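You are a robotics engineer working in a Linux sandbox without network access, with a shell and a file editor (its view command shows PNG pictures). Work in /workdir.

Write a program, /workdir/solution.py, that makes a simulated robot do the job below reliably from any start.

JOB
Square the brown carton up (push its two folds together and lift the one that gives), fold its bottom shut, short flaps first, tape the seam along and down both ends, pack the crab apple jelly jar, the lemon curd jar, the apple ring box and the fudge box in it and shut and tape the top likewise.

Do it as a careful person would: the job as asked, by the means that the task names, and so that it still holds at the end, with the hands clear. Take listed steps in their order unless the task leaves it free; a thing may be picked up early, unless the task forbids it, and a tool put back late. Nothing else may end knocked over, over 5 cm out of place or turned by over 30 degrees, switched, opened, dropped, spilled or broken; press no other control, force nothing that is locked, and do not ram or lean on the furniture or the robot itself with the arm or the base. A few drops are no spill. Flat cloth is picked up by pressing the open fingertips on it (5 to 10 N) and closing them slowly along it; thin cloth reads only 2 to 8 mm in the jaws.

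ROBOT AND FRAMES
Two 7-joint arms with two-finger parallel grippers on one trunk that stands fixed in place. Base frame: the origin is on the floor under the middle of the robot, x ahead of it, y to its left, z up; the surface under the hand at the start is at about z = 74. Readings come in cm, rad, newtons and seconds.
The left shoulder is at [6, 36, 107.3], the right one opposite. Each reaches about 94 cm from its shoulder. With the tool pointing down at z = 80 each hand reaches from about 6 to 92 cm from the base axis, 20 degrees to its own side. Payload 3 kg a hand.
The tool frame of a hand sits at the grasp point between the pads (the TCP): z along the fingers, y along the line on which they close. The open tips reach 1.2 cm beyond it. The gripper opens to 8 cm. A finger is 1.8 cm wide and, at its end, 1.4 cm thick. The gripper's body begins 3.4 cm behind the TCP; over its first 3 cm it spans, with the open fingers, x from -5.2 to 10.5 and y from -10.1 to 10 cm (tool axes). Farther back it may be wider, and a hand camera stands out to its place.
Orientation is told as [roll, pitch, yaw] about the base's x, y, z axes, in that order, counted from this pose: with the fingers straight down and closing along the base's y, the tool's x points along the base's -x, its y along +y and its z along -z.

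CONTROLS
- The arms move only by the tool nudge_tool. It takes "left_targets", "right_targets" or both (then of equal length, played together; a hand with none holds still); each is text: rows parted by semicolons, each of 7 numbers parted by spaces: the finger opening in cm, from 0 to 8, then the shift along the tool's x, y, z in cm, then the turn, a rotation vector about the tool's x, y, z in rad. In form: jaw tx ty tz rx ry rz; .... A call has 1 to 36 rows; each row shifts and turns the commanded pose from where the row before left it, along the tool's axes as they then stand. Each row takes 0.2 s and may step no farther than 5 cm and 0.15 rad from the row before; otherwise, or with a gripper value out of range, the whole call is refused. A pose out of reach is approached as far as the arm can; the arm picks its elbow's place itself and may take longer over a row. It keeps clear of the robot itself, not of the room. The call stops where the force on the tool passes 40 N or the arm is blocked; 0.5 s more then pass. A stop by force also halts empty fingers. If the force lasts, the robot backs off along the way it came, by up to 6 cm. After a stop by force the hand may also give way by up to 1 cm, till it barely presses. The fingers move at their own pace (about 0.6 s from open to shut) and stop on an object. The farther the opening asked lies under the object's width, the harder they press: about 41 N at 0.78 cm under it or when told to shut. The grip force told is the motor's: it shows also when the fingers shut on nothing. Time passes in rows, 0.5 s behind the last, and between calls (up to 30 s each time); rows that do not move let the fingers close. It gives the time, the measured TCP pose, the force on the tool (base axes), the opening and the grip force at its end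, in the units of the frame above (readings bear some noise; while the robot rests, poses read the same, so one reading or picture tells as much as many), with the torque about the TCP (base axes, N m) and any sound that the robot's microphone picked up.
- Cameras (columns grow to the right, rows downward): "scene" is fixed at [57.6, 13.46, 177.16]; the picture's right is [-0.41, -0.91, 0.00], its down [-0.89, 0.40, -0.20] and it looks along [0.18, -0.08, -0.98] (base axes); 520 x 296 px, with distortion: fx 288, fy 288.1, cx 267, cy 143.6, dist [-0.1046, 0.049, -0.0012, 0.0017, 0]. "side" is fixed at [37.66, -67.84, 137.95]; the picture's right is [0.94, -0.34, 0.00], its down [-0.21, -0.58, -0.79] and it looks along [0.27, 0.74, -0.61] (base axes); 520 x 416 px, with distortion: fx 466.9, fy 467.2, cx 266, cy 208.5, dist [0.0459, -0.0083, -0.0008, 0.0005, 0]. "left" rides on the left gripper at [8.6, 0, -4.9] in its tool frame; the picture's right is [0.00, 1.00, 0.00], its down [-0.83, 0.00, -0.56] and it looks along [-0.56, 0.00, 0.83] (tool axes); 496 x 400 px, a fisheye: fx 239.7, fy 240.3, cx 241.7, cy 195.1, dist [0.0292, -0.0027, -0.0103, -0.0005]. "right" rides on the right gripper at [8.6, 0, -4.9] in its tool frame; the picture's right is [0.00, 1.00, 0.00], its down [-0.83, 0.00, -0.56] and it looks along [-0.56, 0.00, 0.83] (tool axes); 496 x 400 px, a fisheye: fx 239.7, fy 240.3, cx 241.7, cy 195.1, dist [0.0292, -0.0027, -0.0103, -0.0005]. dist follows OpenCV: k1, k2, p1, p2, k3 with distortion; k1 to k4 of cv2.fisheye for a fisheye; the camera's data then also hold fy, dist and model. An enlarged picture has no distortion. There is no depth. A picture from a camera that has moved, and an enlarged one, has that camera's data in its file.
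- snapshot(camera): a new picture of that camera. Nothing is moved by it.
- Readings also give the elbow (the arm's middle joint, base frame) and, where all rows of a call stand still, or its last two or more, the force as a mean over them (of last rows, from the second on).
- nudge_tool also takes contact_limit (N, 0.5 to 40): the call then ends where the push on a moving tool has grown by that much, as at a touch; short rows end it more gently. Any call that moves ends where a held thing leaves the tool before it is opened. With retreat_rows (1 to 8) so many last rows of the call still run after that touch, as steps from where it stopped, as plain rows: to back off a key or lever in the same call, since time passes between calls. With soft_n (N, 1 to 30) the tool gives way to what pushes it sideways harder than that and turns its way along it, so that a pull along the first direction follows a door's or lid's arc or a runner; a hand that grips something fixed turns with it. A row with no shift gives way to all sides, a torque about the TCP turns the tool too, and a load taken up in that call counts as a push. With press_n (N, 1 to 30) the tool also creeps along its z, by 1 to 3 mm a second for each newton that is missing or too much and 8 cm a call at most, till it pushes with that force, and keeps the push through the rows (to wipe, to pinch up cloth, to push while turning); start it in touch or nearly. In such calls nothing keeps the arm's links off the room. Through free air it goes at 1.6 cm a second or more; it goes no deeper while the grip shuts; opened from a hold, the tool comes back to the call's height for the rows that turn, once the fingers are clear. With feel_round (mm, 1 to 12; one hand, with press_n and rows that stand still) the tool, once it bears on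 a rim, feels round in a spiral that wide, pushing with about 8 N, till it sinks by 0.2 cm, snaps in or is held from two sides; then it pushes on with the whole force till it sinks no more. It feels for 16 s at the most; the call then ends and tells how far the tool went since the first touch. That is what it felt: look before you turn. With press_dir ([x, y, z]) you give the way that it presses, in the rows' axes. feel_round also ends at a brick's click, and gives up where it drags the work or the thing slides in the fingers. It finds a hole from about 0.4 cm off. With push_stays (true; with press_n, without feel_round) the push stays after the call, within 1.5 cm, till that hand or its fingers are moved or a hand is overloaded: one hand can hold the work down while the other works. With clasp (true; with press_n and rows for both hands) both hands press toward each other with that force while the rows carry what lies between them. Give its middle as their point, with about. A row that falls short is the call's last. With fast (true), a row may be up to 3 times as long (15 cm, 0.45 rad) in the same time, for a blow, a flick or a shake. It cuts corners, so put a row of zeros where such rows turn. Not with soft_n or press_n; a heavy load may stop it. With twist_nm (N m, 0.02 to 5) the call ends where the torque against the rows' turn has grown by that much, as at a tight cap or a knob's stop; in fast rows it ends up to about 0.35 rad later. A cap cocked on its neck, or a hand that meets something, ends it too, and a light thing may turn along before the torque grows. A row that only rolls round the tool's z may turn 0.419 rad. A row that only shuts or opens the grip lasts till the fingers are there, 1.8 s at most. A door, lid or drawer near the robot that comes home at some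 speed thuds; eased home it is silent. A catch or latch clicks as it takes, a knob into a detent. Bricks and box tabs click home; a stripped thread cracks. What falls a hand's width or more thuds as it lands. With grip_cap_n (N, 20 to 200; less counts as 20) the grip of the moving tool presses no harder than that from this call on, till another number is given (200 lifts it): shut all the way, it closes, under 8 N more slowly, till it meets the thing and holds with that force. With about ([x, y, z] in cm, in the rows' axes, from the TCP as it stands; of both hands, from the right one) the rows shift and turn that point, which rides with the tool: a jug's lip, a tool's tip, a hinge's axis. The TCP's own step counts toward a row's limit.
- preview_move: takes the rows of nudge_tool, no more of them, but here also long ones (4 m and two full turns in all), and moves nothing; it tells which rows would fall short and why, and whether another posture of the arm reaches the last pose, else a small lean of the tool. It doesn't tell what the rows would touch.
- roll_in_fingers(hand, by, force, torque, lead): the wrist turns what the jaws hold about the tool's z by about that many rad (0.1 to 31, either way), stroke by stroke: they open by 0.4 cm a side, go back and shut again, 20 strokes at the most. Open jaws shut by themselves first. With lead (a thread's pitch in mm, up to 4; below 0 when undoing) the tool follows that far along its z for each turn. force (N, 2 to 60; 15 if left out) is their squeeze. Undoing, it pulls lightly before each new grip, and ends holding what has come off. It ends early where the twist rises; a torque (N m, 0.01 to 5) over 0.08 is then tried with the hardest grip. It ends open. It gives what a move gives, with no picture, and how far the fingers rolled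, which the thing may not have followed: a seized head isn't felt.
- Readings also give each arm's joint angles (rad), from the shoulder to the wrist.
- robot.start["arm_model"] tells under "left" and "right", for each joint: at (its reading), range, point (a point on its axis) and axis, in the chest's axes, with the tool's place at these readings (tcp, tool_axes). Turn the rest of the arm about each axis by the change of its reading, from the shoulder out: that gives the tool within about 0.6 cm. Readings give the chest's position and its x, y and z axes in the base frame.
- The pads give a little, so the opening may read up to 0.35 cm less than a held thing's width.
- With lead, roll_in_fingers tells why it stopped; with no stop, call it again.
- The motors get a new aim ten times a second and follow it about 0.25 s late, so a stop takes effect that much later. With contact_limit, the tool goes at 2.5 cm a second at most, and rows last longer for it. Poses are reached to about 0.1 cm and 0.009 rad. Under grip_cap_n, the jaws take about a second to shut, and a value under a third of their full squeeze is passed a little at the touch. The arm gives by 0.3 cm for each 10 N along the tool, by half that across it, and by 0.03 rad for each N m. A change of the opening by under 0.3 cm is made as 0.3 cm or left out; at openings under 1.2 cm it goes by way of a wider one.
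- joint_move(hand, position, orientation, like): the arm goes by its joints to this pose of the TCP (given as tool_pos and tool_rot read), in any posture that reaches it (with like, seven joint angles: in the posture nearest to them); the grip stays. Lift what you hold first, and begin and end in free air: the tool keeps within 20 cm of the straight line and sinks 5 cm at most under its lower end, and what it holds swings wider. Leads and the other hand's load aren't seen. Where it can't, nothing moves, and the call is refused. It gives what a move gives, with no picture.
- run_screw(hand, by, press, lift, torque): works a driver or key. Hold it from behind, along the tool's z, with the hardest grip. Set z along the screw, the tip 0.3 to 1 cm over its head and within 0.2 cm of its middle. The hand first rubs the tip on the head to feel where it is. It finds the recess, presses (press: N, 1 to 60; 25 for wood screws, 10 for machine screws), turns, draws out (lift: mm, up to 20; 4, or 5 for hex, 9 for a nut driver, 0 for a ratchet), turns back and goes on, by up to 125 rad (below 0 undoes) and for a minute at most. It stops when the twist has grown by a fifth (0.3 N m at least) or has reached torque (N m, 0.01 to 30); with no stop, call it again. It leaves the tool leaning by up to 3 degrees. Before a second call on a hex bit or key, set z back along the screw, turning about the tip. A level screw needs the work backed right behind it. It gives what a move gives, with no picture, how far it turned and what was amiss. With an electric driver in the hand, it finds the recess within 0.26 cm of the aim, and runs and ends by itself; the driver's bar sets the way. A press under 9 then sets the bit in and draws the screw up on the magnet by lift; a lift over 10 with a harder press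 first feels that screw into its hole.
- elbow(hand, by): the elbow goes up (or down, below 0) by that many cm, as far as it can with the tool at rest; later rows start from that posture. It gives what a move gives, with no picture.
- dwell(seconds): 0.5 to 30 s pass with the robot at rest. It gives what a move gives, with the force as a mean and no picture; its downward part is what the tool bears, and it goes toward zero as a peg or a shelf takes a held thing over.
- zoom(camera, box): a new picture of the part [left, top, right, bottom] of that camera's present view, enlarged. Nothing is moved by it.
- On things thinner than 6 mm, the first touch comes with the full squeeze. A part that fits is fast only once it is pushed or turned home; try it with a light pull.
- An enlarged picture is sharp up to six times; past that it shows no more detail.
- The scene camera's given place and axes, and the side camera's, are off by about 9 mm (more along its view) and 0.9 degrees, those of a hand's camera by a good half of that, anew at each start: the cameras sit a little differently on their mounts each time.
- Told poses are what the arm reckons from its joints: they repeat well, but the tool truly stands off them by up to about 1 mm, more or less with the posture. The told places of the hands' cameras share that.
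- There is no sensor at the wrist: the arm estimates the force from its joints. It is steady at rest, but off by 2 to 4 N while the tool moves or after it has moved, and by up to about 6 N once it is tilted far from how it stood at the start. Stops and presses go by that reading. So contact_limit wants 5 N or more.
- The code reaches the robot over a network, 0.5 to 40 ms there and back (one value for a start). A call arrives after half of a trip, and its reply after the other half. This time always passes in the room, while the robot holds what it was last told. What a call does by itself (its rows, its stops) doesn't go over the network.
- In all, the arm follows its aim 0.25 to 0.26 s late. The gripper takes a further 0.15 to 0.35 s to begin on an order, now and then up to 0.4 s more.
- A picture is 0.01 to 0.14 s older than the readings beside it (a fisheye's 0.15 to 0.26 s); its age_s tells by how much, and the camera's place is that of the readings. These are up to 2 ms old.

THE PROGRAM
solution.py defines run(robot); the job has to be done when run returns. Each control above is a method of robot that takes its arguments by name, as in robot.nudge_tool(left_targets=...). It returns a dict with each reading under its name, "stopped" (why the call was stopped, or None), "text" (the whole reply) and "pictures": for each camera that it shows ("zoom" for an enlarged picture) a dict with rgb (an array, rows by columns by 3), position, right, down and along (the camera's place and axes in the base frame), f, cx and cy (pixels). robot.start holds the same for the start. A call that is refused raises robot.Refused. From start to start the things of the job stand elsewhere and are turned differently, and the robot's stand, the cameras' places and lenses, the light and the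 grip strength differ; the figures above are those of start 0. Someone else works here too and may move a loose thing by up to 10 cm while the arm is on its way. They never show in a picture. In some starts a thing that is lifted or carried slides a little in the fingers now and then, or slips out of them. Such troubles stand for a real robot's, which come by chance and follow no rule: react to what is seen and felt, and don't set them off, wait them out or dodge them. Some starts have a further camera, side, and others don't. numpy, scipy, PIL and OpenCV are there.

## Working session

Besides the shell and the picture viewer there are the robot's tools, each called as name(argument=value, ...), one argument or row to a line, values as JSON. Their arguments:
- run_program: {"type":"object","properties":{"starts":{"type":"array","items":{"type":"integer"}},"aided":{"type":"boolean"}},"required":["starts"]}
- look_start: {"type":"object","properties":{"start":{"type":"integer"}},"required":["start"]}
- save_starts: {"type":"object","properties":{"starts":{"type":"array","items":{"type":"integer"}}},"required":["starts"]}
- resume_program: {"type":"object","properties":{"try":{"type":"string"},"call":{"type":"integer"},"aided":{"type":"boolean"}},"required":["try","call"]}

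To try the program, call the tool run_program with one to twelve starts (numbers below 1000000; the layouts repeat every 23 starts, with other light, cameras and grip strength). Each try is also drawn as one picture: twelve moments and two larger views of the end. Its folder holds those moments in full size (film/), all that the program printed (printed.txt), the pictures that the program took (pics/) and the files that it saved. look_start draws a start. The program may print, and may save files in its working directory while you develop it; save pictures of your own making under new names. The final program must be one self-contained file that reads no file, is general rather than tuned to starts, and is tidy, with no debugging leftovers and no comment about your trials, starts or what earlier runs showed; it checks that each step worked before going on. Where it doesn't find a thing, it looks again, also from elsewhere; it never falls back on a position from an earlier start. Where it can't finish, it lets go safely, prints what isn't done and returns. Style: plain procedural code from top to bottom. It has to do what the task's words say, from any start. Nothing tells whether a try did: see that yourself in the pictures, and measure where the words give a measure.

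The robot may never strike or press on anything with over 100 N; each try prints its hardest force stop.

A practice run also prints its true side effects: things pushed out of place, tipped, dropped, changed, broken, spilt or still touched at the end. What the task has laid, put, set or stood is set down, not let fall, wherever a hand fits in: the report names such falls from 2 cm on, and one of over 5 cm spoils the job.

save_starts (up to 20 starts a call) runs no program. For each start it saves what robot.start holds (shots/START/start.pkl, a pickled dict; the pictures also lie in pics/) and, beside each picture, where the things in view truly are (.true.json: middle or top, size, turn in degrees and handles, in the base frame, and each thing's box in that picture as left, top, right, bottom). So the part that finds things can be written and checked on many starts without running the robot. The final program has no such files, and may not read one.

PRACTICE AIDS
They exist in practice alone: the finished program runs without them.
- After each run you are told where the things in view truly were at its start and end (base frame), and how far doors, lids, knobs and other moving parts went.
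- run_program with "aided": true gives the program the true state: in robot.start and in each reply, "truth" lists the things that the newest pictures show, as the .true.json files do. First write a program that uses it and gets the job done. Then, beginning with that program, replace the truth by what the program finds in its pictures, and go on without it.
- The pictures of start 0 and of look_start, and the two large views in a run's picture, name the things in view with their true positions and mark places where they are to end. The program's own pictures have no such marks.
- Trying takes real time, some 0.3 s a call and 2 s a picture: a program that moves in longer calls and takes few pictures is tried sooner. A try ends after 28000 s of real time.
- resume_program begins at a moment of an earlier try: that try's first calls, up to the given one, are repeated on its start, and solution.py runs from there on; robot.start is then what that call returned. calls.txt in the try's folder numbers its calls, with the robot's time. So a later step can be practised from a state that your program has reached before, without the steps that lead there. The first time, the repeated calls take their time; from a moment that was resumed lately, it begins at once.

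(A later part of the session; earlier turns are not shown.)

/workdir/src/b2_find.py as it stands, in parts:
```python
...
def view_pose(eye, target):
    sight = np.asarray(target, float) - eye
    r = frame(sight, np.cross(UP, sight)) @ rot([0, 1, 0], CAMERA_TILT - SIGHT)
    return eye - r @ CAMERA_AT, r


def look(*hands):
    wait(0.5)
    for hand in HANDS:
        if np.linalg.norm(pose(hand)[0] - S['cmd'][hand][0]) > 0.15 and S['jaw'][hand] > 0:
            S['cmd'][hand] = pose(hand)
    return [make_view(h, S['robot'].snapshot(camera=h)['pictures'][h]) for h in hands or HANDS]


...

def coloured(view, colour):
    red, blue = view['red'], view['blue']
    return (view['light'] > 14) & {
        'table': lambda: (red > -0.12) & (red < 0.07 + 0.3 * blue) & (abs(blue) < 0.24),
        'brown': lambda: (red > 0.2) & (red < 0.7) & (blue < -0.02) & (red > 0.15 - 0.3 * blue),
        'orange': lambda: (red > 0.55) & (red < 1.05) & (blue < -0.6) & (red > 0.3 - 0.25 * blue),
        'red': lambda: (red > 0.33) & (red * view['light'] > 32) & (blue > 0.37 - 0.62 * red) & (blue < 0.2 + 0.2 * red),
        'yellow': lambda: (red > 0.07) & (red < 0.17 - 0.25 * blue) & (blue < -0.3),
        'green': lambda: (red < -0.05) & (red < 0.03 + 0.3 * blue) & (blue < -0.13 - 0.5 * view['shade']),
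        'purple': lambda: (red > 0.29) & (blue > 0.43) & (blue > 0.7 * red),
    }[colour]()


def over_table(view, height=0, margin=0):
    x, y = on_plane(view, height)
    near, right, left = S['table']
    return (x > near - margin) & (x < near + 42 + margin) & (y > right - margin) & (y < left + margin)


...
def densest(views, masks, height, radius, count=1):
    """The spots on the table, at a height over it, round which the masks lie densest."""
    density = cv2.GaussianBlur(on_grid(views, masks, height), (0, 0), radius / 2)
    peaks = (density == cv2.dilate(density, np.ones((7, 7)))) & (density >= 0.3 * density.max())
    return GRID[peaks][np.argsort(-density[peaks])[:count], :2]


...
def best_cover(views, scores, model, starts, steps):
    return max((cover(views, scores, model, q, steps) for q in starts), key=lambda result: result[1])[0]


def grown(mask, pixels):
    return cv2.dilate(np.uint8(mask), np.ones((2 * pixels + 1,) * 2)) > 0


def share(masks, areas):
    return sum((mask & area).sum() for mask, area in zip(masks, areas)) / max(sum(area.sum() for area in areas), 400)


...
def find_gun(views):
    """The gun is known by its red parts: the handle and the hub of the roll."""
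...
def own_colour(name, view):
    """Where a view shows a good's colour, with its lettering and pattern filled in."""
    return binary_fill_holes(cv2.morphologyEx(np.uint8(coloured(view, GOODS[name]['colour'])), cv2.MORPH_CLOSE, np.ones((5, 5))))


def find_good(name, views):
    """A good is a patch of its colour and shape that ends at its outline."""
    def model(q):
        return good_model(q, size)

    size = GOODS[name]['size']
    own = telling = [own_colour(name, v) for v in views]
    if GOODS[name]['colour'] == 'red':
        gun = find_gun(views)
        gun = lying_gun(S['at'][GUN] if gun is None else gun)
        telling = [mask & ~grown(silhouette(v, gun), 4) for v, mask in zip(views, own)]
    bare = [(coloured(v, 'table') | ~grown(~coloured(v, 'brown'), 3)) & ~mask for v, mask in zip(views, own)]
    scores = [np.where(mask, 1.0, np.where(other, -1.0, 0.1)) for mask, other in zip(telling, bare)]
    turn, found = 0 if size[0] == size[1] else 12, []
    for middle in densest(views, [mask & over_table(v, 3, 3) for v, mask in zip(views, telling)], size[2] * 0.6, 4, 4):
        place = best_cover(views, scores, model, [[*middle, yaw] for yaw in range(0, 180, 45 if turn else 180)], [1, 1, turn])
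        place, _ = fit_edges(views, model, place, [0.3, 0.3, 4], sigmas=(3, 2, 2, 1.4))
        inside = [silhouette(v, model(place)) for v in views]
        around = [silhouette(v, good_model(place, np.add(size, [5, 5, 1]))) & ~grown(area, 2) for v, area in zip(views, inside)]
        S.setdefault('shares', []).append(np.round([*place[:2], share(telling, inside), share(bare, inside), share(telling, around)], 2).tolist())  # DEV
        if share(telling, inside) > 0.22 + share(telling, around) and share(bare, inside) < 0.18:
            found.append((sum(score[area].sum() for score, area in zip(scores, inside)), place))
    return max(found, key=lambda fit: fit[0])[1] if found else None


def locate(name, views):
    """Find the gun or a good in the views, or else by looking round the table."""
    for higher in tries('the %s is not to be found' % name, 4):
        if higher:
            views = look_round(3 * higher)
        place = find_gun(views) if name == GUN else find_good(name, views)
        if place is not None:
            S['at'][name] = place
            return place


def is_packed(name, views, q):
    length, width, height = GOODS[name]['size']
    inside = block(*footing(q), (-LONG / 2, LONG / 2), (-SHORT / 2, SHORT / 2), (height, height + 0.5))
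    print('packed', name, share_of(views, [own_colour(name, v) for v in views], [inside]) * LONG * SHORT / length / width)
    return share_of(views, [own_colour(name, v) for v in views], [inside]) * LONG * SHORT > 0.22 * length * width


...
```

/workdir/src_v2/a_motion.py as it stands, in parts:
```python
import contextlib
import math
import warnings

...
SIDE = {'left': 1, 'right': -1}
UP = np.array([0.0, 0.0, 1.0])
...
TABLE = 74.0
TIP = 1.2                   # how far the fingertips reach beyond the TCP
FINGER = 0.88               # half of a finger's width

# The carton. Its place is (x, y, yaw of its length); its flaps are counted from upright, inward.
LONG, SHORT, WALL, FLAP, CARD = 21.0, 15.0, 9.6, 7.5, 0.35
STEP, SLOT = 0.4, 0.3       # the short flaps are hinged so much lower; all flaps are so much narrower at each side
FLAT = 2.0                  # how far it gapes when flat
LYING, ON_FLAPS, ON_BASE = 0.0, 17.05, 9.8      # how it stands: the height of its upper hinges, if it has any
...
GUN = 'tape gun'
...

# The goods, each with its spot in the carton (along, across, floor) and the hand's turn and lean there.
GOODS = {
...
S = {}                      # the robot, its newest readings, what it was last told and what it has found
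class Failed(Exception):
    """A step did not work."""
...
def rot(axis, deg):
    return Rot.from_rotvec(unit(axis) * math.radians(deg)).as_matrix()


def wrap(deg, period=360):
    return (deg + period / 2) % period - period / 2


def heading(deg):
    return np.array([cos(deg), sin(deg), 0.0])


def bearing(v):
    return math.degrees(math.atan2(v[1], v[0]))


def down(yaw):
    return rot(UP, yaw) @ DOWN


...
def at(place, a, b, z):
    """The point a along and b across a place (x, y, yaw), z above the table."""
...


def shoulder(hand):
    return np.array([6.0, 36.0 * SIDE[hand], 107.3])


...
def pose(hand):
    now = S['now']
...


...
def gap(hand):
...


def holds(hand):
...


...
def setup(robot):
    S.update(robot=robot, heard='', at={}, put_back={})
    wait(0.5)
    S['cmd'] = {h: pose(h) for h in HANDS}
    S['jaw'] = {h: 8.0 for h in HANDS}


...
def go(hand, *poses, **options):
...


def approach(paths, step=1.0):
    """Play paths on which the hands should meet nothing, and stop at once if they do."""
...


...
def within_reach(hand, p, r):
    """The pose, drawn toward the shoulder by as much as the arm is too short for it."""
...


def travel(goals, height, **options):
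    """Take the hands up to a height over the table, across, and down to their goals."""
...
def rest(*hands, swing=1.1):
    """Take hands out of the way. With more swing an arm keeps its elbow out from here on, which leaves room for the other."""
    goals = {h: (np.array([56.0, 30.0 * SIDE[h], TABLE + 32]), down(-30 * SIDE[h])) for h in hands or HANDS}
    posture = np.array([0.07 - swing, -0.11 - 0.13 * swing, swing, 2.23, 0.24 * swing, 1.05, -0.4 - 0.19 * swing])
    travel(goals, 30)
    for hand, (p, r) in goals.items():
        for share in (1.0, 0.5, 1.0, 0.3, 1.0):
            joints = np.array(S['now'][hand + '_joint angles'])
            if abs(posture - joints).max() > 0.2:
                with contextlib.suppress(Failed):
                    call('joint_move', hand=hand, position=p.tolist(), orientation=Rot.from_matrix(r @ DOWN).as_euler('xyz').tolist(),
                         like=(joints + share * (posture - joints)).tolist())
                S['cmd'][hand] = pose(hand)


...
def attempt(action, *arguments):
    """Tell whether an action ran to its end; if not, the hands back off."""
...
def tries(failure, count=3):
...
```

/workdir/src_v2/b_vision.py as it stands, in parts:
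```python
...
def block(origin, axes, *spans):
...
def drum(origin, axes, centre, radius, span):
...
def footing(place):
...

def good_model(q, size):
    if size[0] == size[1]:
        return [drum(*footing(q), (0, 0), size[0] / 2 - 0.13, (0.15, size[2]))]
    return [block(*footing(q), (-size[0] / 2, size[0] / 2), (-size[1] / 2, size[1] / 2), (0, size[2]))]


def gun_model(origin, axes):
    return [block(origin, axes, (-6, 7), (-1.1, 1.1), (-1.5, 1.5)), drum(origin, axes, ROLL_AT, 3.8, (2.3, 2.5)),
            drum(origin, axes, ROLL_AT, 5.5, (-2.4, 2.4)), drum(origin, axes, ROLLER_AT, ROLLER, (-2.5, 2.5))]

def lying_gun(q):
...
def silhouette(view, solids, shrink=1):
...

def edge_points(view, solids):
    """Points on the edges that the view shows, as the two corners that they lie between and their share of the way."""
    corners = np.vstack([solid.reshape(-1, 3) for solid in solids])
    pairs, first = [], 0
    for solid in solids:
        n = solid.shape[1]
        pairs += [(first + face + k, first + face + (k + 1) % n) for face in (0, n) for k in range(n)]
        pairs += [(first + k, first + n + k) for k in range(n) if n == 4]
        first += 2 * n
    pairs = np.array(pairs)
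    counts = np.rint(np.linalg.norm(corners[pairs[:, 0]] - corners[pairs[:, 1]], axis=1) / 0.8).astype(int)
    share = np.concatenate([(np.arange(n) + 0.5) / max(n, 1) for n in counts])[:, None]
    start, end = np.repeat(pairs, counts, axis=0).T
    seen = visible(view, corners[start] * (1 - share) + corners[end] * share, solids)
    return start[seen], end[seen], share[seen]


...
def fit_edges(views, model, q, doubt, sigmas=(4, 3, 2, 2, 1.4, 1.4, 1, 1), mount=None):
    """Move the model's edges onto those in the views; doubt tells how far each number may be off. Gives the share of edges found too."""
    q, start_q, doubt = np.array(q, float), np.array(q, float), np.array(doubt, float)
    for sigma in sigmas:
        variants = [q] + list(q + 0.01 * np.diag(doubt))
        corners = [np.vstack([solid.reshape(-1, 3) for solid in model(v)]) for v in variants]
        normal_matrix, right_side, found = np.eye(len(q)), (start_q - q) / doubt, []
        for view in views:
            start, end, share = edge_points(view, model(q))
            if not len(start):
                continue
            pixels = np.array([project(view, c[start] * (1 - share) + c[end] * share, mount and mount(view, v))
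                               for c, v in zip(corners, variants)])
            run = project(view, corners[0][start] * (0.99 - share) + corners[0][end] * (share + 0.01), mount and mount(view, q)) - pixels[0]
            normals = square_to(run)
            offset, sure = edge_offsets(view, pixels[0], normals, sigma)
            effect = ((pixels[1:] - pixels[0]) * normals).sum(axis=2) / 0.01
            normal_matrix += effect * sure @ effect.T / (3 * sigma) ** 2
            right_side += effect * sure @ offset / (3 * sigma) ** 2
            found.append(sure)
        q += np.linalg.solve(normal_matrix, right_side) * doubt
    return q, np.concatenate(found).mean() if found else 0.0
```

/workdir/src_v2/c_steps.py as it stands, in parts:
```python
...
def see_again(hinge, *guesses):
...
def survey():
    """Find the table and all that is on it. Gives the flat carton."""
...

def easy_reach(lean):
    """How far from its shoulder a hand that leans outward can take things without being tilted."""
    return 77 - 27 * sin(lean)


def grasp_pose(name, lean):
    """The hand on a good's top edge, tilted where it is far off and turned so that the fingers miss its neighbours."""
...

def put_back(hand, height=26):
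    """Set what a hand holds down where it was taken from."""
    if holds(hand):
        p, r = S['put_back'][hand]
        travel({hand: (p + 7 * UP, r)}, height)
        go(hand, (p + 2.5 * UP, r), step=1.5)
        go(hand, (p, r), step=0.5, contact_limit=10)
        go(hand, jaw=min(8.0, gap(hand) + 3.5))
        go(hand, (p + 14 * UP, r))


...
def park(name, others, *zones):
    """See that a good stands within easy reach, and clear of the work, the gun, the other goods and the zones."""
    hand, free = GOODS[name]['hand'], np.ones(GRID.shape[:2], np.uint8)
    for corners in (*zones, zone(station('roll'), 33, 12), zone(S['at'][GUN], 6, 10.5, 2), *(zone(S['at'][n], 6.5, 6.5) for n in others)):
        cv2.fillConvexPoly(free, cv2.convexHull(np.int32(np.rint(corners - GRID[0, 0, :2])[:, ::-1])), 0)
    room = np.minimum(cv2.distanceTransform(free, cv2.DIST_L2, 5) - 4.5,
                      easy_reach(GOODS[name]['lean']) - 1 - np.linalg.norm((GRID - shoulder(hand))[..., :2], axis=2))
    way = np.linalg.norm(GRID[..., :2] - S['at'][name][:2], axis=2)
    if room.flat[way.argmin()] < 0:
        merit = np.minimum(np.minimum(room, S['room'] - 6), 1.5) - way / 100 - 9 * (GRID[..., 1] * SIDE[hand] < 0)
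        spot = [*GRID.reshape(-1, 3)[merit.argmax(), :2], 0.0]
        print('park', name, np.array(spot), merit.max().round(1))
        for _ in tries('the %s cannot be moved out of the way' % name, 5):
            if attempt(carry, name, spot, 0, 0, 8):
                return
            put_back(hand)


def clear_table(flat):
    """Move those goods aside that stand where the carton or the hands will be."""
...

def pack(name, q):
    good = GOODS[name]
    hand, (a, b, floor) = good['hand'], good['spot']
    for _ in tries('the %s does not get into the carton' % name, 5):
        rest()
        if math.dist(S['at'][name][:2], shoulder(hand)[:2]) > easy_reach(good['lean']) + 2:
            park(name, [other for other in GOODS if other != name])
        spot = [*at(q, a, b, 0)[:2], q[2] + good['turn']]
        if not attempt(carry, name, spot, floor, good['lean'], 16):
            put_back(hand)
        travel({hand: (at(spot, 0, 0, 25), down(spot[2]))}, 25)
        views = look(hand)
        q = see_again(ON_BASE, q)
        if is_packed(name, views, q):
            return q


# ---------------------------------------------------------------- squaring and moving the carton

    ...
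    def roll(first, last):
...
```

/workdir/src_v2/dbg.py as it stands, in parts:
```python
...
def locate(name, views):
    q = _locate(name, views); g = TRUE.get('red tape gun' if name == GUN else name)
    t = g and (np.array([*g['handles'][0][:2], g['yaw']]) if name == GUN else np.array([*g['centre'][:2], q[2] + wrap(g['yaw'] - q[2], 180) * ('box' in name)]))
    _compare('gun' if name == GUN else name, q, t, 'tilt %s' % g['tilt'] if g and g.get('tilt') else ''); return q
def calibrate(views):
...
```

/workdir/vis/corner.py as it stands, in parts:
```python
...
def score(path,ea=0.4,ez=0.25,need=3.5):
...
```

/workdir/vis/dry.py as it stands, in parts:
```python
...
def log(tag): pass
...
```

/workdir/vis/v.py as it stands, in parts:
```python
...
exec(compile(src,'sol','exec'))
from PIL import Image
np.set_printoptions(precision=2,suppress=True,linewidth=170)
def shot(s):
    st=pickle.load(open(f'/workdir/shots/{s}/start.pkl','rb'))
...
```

```bash
cd /workdir; python3 - <<'E'
p='src/a_motion.py'; s=open(p).read()
a=s.index("# The goods, each"); b=s.index("S = {}")
s=s[:a]+'''# The goods, each with the hand that takes it and its spot in the carton (along, across).
GOODS = {
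    'crab apple jelly jar': dict(size=(5.0, 5.0, 6.2), colour='red', hand='left', spot=(-5.4, -4.0)),
    'lemon curd jar': dict(size=(5.0, 5.0, 6.2), colour='yellow', hand='right', spot=(4.6, 4.1)),
    'apple ring box': dict(size=(7.5, 4.0, 6.0), colour='green', hand='left', spot=(4.6, -2.8)),
    'fudge box': dict(size=(7.0, 4.5, 4.0), colour='purple', hand='right', spot=(-5.0, 2.9)),
}

'''+s[b:]
s=s.replace("FINGER = 0.88               # half of a finger's width\n","""FINGER = 0.88               # half of a finger's width
BODY = 3.4                  # how far behind the TCP the gripper's body begins
CORNERS = np.array([[x, y, -BODY] for x in (-2.5, 2.5) for y in (-10.1, 10.1)] + [[10.5, 0, -4.7]])     # of that body and the camera
EASY_REACH = 77.0           # up to here from its shoulder a hand takes things from straight above
""")
s=s.replace("S.update(robot=robot, heard='', at={}, put_back={})","S.update(robot=robot, heard='', at={}, put_back={}, fallen=set(), size={name: good['size'] for name, good in GOODS.items()})")
s=s.replace("for share in (1.0, 0.5, 1.0, 0.3, 1.0):","for part in (1.0, 0.5, 1.0, 0.3, 1.0):").replace("like=(joints + share * (posture - joints))","like=(joints + part * (posture - joints))")
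open(p,'w').write(s)

p='src/b_vision.py'; s=open(p).read()
s=s.replace('''def good_model(q, size):
    if size[0] == size[1]:
        return [drum(*footing(q), (0, 0), size[0] / 2 - 0.13, (0.15, size[2]))]
    return [block(*footing(q), (-size[0] / 2, size[0] / 2), (-size[1] / 2, size[1] / 2), (0, size[2]))]
''','''def good_model(q, size):
    """A standing jar, a lying jar or a box."""
    (origin, axes), (length, width, height) = footing(q), size
    if width == length:
        return [drum(origin, axes, (0, 0), width / 2 - 0.13, (0.15, height))]
    if width == height:
        return [drum(origin, np.roll(axes, -1, axis=0), (0, width / 2), width / 2 - 0.13, (-length / 2, length / 2))]
    return [block(origin, axes, (-length / 2, length / 2), (-width / 2, width / 2), (0, height))]
''')
a=s.index("def edge_points")
s=s[:a]+s[a:].replace("share = np.concatenate","way = np.concatenate").replace("(1 - share)","(1 - way)").replace("* share","* way").replace("share[seen]","way[seen]").replace("start, end, share =","start, end, way =").replace("0.99 - share","0.99 - way").replace("(share + 0.01)","(way + 0.01)")
open(p,'w').write(s)

p='src/b2_find.py'; s=open(p).read()
s=s.replace("def over_table(view, height=0, margin=0):","def over_table(view, height=0, margin=0):")
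a=s.index("def find_good"); b=s.index("def locate")
s=s[:a]+'''def sizes(name):
    """A good's length, width and height as it stands; one that may have fallen can lie on any of its sides."""
    length, width, height = size = GOODS[name]['size']
    if name not in S['fallen']:
        return [S['size'][name]]
    return {size, (max(length, height), min(length, height), width), (max(width, height), min(width, height), length)}


def find_good(name, views):
    """A good is a patch of its colour and shape that ends at its outline."""
    def model(q):
        return good_model(q, size)

    own = telling = [own_colour(name, v) for v in views]
    if GOODS[name]['colour'] == 'red':
        gun = find_gun(views)
        gun = lying_gun(S['at'][GUN] if gun is None else gun)
        telling = [mask & ~grown(silhouette(v, gun), 4) for v, mask in zip(views, own)]
    bare = [(coloured(v, 'table') | ~grown(~coloured(v, 'brown'), 3)) & ~mask for v, mask in zip(views, own)]
    scores = [np.where(mask, 1.0, np.where(other, -1.0, 0.1)) for mask, other in zip(telling, bare)]
    middles = densest(views, [mask & over_table(v, 3, 3) for v, mask in zip(views, telling)], S['size'][name][2] * 0.6, 4, 4)
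    found, best = None, 0
    for middle, size in itertools.product(middles, sizes(name)):
        turn = 0 if size[0] == size[1] else 12
        place = best_cover(views, scores, model, [[*middle, yaw] for yaw in range(0, 180, 45 if turn else 180)], [1, 1, turn])
        place, _ = fit_edges(views, model, place, [0.3, 0.3, 4], sigmas=(3, 2, 2, 1.4))
        inside = [silhouette(v, model(place)) for v in views]
        around = [silhouette(v, good_model(place, np.add(size, [5, 5, 1]))) & ~grown(area, 2) for v, area in zip(views, inside)]
        worth = sum(score[area].sum() for score, area in zip(scores, inside))
        S.setdefault('shares', []).append(np.round([*place[:2], share(telling, inside), share(bare, inside), share(telling, around), worth, _, *size], 2).tolist())  # DEV
        if worth > best and share(telling, inside) > 0.22 + share(telling, around) and share(bare, inside) < 0.18:
            found, best, S['size'][name] = place, worth, size
    return found


'''+s[b:]
s=s.replace("length, width, height = GOODS[name]['size']\n    inside = block","length, width, height = S['size'][name]\n    inside = block")
s=s.replace('''def coloured(view''','''def look_at(hand, place, height):
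    """Views of a place on the table from three sides."""
    views, target = [], at(place, 0, 0, 0)
    for turn in (-55, 0, 55):
        eye = target + height * (UP - 0.55 * heading(bearing(target - shoulder(hand)) + turn))
        travel({hand: within_reach(hand, *view_pose(eye, target))}, height, jaw=8)
        views += look(hand)
    return views


def coloured(view''')
open(p,'w').write(s)
p='src/a_motion.py'; s=open(p).read()
s=s.replace("import contextlib\n","import contextlib\nimport itertools\n"); open(p,'w').write(s)

p='src/c_steps.py'; s=open(p).read()
a=s.index("def easy_reach"); b=s.index("def put_back")
s=s[:a]+'''def grasp_pose(name, depth):
    """The hand on a good's top edge, tilted where it is far off and turned so that the fingers miss its neighbours."""
    hand, where, (length, width, height) = GOODS[name]['hand'], S['at'][name], S['size'][name]
    out = (at(where, 0, 0, 0) - shoulder(hand))[:2]
    beyond = np.linalg.norm(out) - EASY_REACH
    tilt = math.degrees(math.asin(np.clip(beyond / 21, 0, 0.6)))
    others = [good_model(S['at'][other], S['size'][other])[0] for other in GOODS if other != name]
    outlines = [cv2.convexHull(np.float32(solid.reshape(-1, 3)[:, :2])) for solid in others + lying_gun(S['at'][GUN])]

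    def merit(yaw):
        tips = [at([*where[:2], yaw], 0, side * (width / 2 + 2), 0)[:2] for side in (1, -1)]
        room = min(-cv2.pointPolygonTest(outline, tuple(tip), True) for outline in outlines for tip in tips)
        return min(room, 3.0) - abs(yaw - bearing(out) + (0 if tilt else 15 * SIDE[hand])) / 100

    turns = [wrap(where[2] - bearing(out), 180)] if length > width else range(-90, 91, 10)
    r = rot(heading(bearing(out) - 90), tilt) @ down(max((bearing(out) + turn for turn in turns), key=merit))
    if length > width == height:
        depth = 1.8
    z = max(height - depth - width / 2 * abs(r[2, 1]), 0.5 - (CORNERS @ r[2]).min())
    return at(where, 0, 0, z) - np.clip(beyond - 12.3, 0, 2) * heading(bearing(out)), r


def pick(name, depth):
    """Look at a good from close by and take it. Gives the pose in which it was gripped."""
    hand = GOODS[name]['hand']
    if name in S['fallen']:
        locate(name, look_at(hand, S['at'][name], 27))
        S['fallen'].remove(name)
    width = S['size'][name][1]
    for _ in tries('the %s is not where it was seen' % name, 5):
        p, r = grasp_pose(name, depth)
        travel({hand: (p - 8 * r[:, 2], r)}, 21, jaw=min(8.0, width + 2.5 + 3 * abs(r[2, 1])))
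        locate(name, look(hand))
        p, r = grasp_pose(name, depth)
        if math.dist(p - 8 * r[:, 2], pose(hand)[0]) < 2.5:
            break
    go(hand, (p - 4 * r[:, 2], r))
    S['fallen'].add(name)
    approach({hand: [(p, r)]})
    go(hand, jaw=0, grip_cap_n=20)
    if abs(gap(hand) - width) > 0.8:
        go(hand, jaw=8)
        raise Failed('the %s is not between the fingers' % name)
    S['put_back'][hand] = p, r
    go(hand, (p + UP, r), (p + UP - 6 * r[:, 2], r), step=1.5)
    log('picked ' + name)
    return p, r


def carry(name, place, height, floor=0.0, lowest=0.0):
    """Pick a good up and set it down at a place, coming over at a height. The TCP can go no lower there than lowest."""
    hand = GOODS[name]['hand']
    p, r = pick(name, np.clip(floor + S['size'][name][2] - lowest, 0, 0.7))
    grip, lean = floor + p[2] - TABLE, math.degrees(math.atan2(r[2, 0], -r[2, 2]))

    def above(z):
        return at(place, 0, 0, z), down(place[2]) @ rot([0, 1, 0], lean)

    end = max(grip + 0.1, lowest)
    travel({hand: above(grip + height)}, grip + height, step=3)
    approach({hand: [above(end + 2.5)]}, step=1.5)
    go(hand, above(end), step=0.5, contact_limit=14)
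    log('put %s %s %s' % (name, S['now']['stopped'], np.round(pose(hand)[0] - above(grip)[0], 2)))
    if not holds(hand) or pose(hand)[0][2] > TABLE + end + 1.8:
        raise Failed('the %s did not come down where it should' % name)
    go(hand, jaw=S['size'][name][1] + 1.0)
    go(hand, above(end + 4), above(grip + height + 2), step=2)
    S['at'][name] = np.array(place)
    S['fallen'].remove(name)


'''+s[b:]
s=s.replace("easy_reach(GOODS[name]['lean']) - 1 -","EASY_REACH - 1 -").replace("attempt(carry, name, spot, 0, 0, 8)","attempt(carry, name, spot, 8)")
a=s.index("def pack"); b=s.index("# ---------------------------------------------------------------- squaring")
s=s[:a]+'''def pack(name, q):
    """The hand is longer than the carton leaves room for, so it goes down only until its body is at the end wall's top."""
    hand = GOODS[name]['hand']
    for _ in tries('the %s does not get into the carton' % name, 5):
        rest()
        if math.dist(S['at'][name][:2], shoulder(hand)[:2]) > EASY_REACH + 2:
            park(name, [other for other in GOODS if other != name])
        spot = [*at(q, *GOODS[name]['spot'], 0)[:2], q[2] - 90 * SIDE[hand]]
        if not attempt(carry, name, spot, 15, 2 * CARD, ON_BASE - STEP - BODY):
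            put_back(hand)
        travel({hand: (at(spot, 0, 0, 25), down(spot[2]))}, 25)
        views = look(hand)
        q = see_again(ON_BASE, q)
        if is_packed(name, views, q):
            return q


'''+s[b:]
open(p,'w').write(s)
E
grep -n "share" src/b_vision.py; grep -n "'size'\]" src/c_steps.py src/b2_find.py | grep GOODS; cat src/t11.py; cat src/mk.sh; sed -n 1,200p vis/dry.py | head -90
```

```text
167:    """Points on the edges that the view shows, as the two corners that they lie between and their share of the way."""
204:    """Move the model's edges onto those in the views; doubt tells how far each number may be off. Gives the share of edges found too."""
src/c_steps.py:66:    hand, where, (length, width, height) = GOODS[name]['hand'], S['at'][name], S['size'][name]
src/c_steps.py:70:    others = [good_model(S['at'][other], S['size'][other])[0] for other in GOODS if other != name]
src/b2_find.py:124:    length, width, height = size = GOODS[name]['size']


def run(robot):
    setup(robot); restore('067_start116', 36)
    S['roller'] = np.array([18.57, -3.35, -0.35]); S['gun gap'] = 2.2
    q = np.array([67.7, -1.0, 38.5, 2.5, 90, 90, 90, 90]); hinge = ON_BASE
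    def steady(off):
        return on_long_face(q, hinge, -1, 90, 1.8, off, -2.0, lean=38)
    def roll(first, last):
        way = np.linspace(first, last, round((last - first) * 2.5) + 1)[1:]
        go('left', *[on_seam(q, hinge, s, np.interp(s, *PUSHES)) for s in way], turn=0.05)
    end = STRAIGHT + BOW - EDGE + TAIL
    travel({'right': steady(4)}, hinge + 8, jaw=8)
    for off in (0.4, 0.2, 0, -0.2, -0.4, -0.6):
        go('right', steady(off), step=0.8); log('steady %.1f' % off)
    go('left', *[on_seam(q, hinge, s, 0, off, LEANS[1][0]) for s, off in ((-9, 5), (-12, 3), (-end, 2))], step=3, turn=0.1)
    go('left', on_seam(q, hinge, -end, 11), step=0.4)
    glog('near wall', q, hinge)
    for s in np.arange(-end + 0.25, -14.5, 0.25):
        go('left', on_seam(q, hinge, s, 11)); print('depth %.2f' % (5.0 - end - s), heard())
    roll(s, 12.0)
    glog('corner', q, hinge); log('')
    roll(12.0, 15)
    glog('far', q, hinge); log('')
    for s in np.arange(15.25, end + 0.8, 0.25):
        go('left', on_seam(q, hinge, s, 16)); print('depth %.2f' % (5.0 - end + s), heard())
    go('left', on_seam(q, hinge, s, 6, lean=40), turn=0.04)
    glog('cut', q, hinge)
#!/bin/bash
cd /workdir/src; cat a_motion.py b_vision.py b2_find.py c_steps.py dbg.py "$@" > ../solution.py; python3 -m py_compile ../solution.py
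"""dry run of the steps with a kinematic stand-in for the robot"""
exec(open("/workdir/vis/v.py").read())
import inspect
exec(open('/workdir/work/kin.py').read().replace('from lib import *',''),globals())
def seg(a,b,c,d):
    t=np.linspace(0,1,15)[:,None]
    return np.linalg.norm((a+(b-a)*t)[:,None]-(c+(d-c)*t)[None],axis=2).min()
HS=np.array([[0.5,8,-5.6,3.5],[0.5,-8,-5.6,3.5],[2.3,0,-6.5,8.06],[7.96,0,-7,4.9],[3.17,1.97,-17.2,8.5]])
FS=np.array([[-10.7,2.1,2.3,8.67],[-0.6,5.5,0.1,7.5],[-22,0,2,7.5],[0,0,0,6]])
def arm_gap(Ka,Kb,a):
    c=Ka[0]+(HS[:,:3]*[1,1 if a=='left' else -1,1])@Ka[1].T
    u,sd=unit(Kb[2][4]-Kb[2][3]),Kb[3][5]
    sd=unit(sd-u*(sd@u)); w=np.cross(u,sd); sd=sd*(1 if a=='left' else -1)
    d=np.vstack([Kb[2][4]+FS[:,:3]@np.array([u,sd,w]),Kb[2][6]]); r=np.r_[FS[:,3],2.9]
    D=np.linalg.norm(c[:,None]-d[None],axis=2)-HS[:,3,None]-r[None]
    return round(float(D.min()),1),a[0]+'%d-%d'%np.unravel_index(D.argmin(),D.shape)
exec(open('/workdir/work/col.py').read())
class Fake:
    def __init__(s):
        s.q={h:_M[h]['at'].copy() for h in HANDS}; s.p={h:fk(h,s.q[h])[:2] for h in HANDS}; s.jaw={h:8.0 for h in HANDS}; s.t=0; s.log={}; s.held=None
    def reply(s):
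        r={'text':'','stopped':None,'time':s.t}
        for h in HANDS:
            r[h+'_tool_pos']=s.p[h][0]; r[h+'_tool_rot']=Rot.from_matrix(s.p[h][1]@DOWN).as_euler('xyz'); r[h+'_contact_force']=[0,0,0]
            r[h+'_finger_gap']=s.jaw[h] or s.held or 0; r[h+'_grip_force']=0; r[h+'_joint angles']=s.q[h]
        return r
    def dwell(s,seconds): s.t+=seconds; return s.reply()
    def nudge_tool(s,**k):
        st=[f for f in inspect.stack() if f.filename=='sol' and f.function not in('follow','go','both','travel','attempt','press','call','approach','<dictcomp>','<listcomp>')]
        tag=(st[0].function,st[0].lineno) if st else ('?',0)
        R={h:np.array([[float(x) for x in row.split()] for row in k[h+'_targets'].split(';')]) for h in HANDS if h+'_targets' in k}
        L=s.log.setdefault(tag,dict(err=0,m=9,j='',d=(99,''),reach=0,t=0))
        for i in range(len(next(iter(R.values())))):
            for h,rw in R.items():
                p,r=s.p[h]; s.jaw[h]=rw[i,0]; s.p[h]=(p+r@rw[i,1:4],r@Rot.from_rotvec(rw[i,4:]).as_matrix())
                s.q[h],e=ik(h,*s.p[h],s.q[h],it=25); L['err']=max(L['err'],e)
                m=margin(h,s.q[h])
                if m.min()<L['m']: L['m']=m.min(); L['j']=h[0]+str(m.argmin()+1)
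            K={h:fk(h,s.q[h]) for h in HANDS}
            for h in R: L['reach']=max(L['reach'],np.linalg.norm(K[h][2][4]-K[h][2][0]))
            for a,b in(HANDS,HANDS[::-1]):
                L['d']=min(L['d'],arm_gap(K[a],K[b],a))
            if np.linalg.norm(K['left'][0]-K['right'][0])<30: L['hh']=min(L.get('hh',(99,)),hands_gap(s.p['left'],s.p['right'],s.jaw['left'],s.jaw['right']))
            s.t+=0.2; L['t']+=0.2
        s.t+=0.5; return s.reply()
    def joint_move(s,hand,position,orientation,like):
        Q3[hand]=min(like[2],0.97); s.q[hand],e=ik(hand,*s.p[hand],like,it=25); s.t+=2; return s.reply()
    def brief(s,tag=''):
        G={}
        for (f,_),L in s.log.items():
            g=G.setdefault(f,dict(err=0,m=(9,''),d=(99,''),reach=0,hh=(99,)))
            g.update(err=max(g['err'],L['err']),m=min(g['m'],(round(float(L['m']),2),L['j'])),d=min(g['d'],L['d']),reach=max(g['reach'],L['reach']),hh=min(g['hh'],L.get('hh',(99,))))
        for f,g in G.items():
            if g['err']>0.15 or g['m'][0]<0.2 or g['d'][0]<4.5 or g['reach']>70.8 or g['hh'][0]<1.5: print(tag,f,'err %.1f reach %.1f'%(g['err'],g['reach']),g['m'],g['d'],g['hh'])
        s.log={}
    def show(s,every=False):
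        for tag,L in s.log.items():
            if every or L['err']>0.15 or L['m']<0.15 or L['d'][0]<3 or L['reach']>70.5 or L.get('hh',(99,))[0]<1.5:
                print('%-16s %4d err %.1f margin %.2f %s arm-arm %s reach %.1f t %.0f'%(*tag,L['err'],L['m'],L['j'],L['d'],L['reach'],L['t']),L.get('hh',''))
        s.log={}
def log(tag): pass
def glog(*a): pass
Fake.Refused=ZeroDivisionError
def bear_down(h,poses,n): go(h,poses[1])
def force(h): return np.array([0,10*SIDE[h],0.])
def look(*h): return []
def find_carton(views,q,hinge): return np.array(q,float),1.0
def find_gun(views): F.held=2.2; return S['at'][GUN]
def find_good(name,views): F.held=GOODS[name]['size'][1]; return S['at'][name]
def is_packed(*a): return True
def is_taped(*a): return True
F=Fake(); setup(F)
if __name__=='__main__':
    X=float(sys.argv[1]); S['table']=(X-9.5,-70,69)
    S['at']={GUN:np.array([75.4,38.2,5]),'fudge box':np.array([76,-50,0.]),'apple ring box':np.array([65.3,31.5,0]),'crab apple jelly jar':np.array([66.1,57,0]),'lemon curd jar':np.array([67.2,-61,0])}
    Q3W=0.4
    for k in (0,3,6,9): look_round(k)
    F.brief('round')
    rest(swing=0.1)
    q=np.array([*station('flat'),2.]); q=square_up(q); F.held=0.3; q=stand_up(q); F.brief()
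    for k in (3,9): look_round(k)
    F.brief('round')
    q=seal(shut(q,ON_FLAPS),ON_FLAPS); F.brief(); F.held=0.3
    q=open_top(turn_over(q))
    for name in GOODS: pack(name,q)
    q=raise_top(q); F.brief()
    q=seal(shut(q,ON_BASE),ON_BASE); F.brief(); print(F.t)
```

```bash
cd /workdir/vis; python3 - <<'E'
s=open('dry.py').read()
s=s.replace("F.held=GOODS[name]['size'][1]","F.held=S['size'][name][1]")
open('dry.py','w').write(s)
s=open('v.py').read()
if "S['fallen']" not in s:
    s=s.replace("from PIL import Image\n","from PIL import Image\nS['fallen']=set(); S['size']={n:g['size'] for n,g in GOODS.items()}\n")
    open('v.py','w').write(s)
E
time python3 dry.py 69
```

```text
 fold_shorts err 0.0 reach 68.2 (0.38, 'l7') (4.7, 'r3-1') (-0.03, 'body', 'body0')
 fold_longs err 0.0 reach 68.9 (0.66, 'r2') (5.6, 'l2-4') (1.37, 'dark', 'dark')
 fold_long err 0.0 reach 70.4 (0.65, 'r2') (3.8, 'l2-4') (1.32, 'f2', 'dark')
 splay err 0.0 reach 69.4 (0.5, 'l2') (4.3, 'r4-1') (1.3, 'bump', 'bump')
 fold_shorts err 0.0 reach 68.0 (0.37, 'l7') (4.8, 'r3-1') (-0.09, 'body', 'body0')
 fold_longs err 0.0 reach 68.2 (0.57, 'r2') (5.6, 'l2-4') (1.37, 'dark', 'dark')
 fold_long err 0.0 reach 70.2 (0.55, 'r2') (3.8, 'l2-4') (1.36, 'dark', 'dark')
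 lay_strip err 0.0 reach 69.4 (0.17, 'l5') (4.6, 'l2-0') (9.7, 'f1', 'body')
 roll err 0.0 reach 69.9 (0.17, 'l5') (4.3, 'l2-1') (6.81, 'f1', 'bump')
775.9000000000293
real	0m20.089s
user	0m20.037s
sys	0m0.100s
```

```bash
cd /workdir; python3 - <<'E'
p='src/dbg.py'; s=open(p).read()
s=s.replace("""'tilt %s' % g['tilt'] if g and g.get('tilt') else ''); return q""","""('tilt %s z %.1f' % (g['tilt'], g['centre'][2] - TABLE) if g and g.get('tilt') else '') + (' size %s' % (S['size'][name],) if name in S['fallen'] else ''), fallen=name in S['fallen']); return q""")
open(p,'w').write(s)
E
cat > src/t12.py <<'E'


def run(robot):
    setup(robot)
    rng = np.random.default_rng(int(robot.start['left_tool_pos'][0] * 100))
    q = survey()
    clear_table(q)
    def topple(name):
        hand = GOODS[name]['hand']
        p, r = pick(name, 0.7)
        axis = r[:, rng.integers(2)] * rng.choice([1, -1])
        go(hand, (p + 9 * UP, rot(axis, 55) @ r))
        go(hand, jaw=8); go(hand, (p + 18 * UP, r))
    for name in GOODS:
        hand = GOODS[name]['hand']
        home = S['at'][name].copy()
        attempt(topple, name)
        attempt(carry, name, [*home[:2], 0], 8)
        rest(hand)
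E
src/mk.sh t12.py
```

```text
(no output)
```

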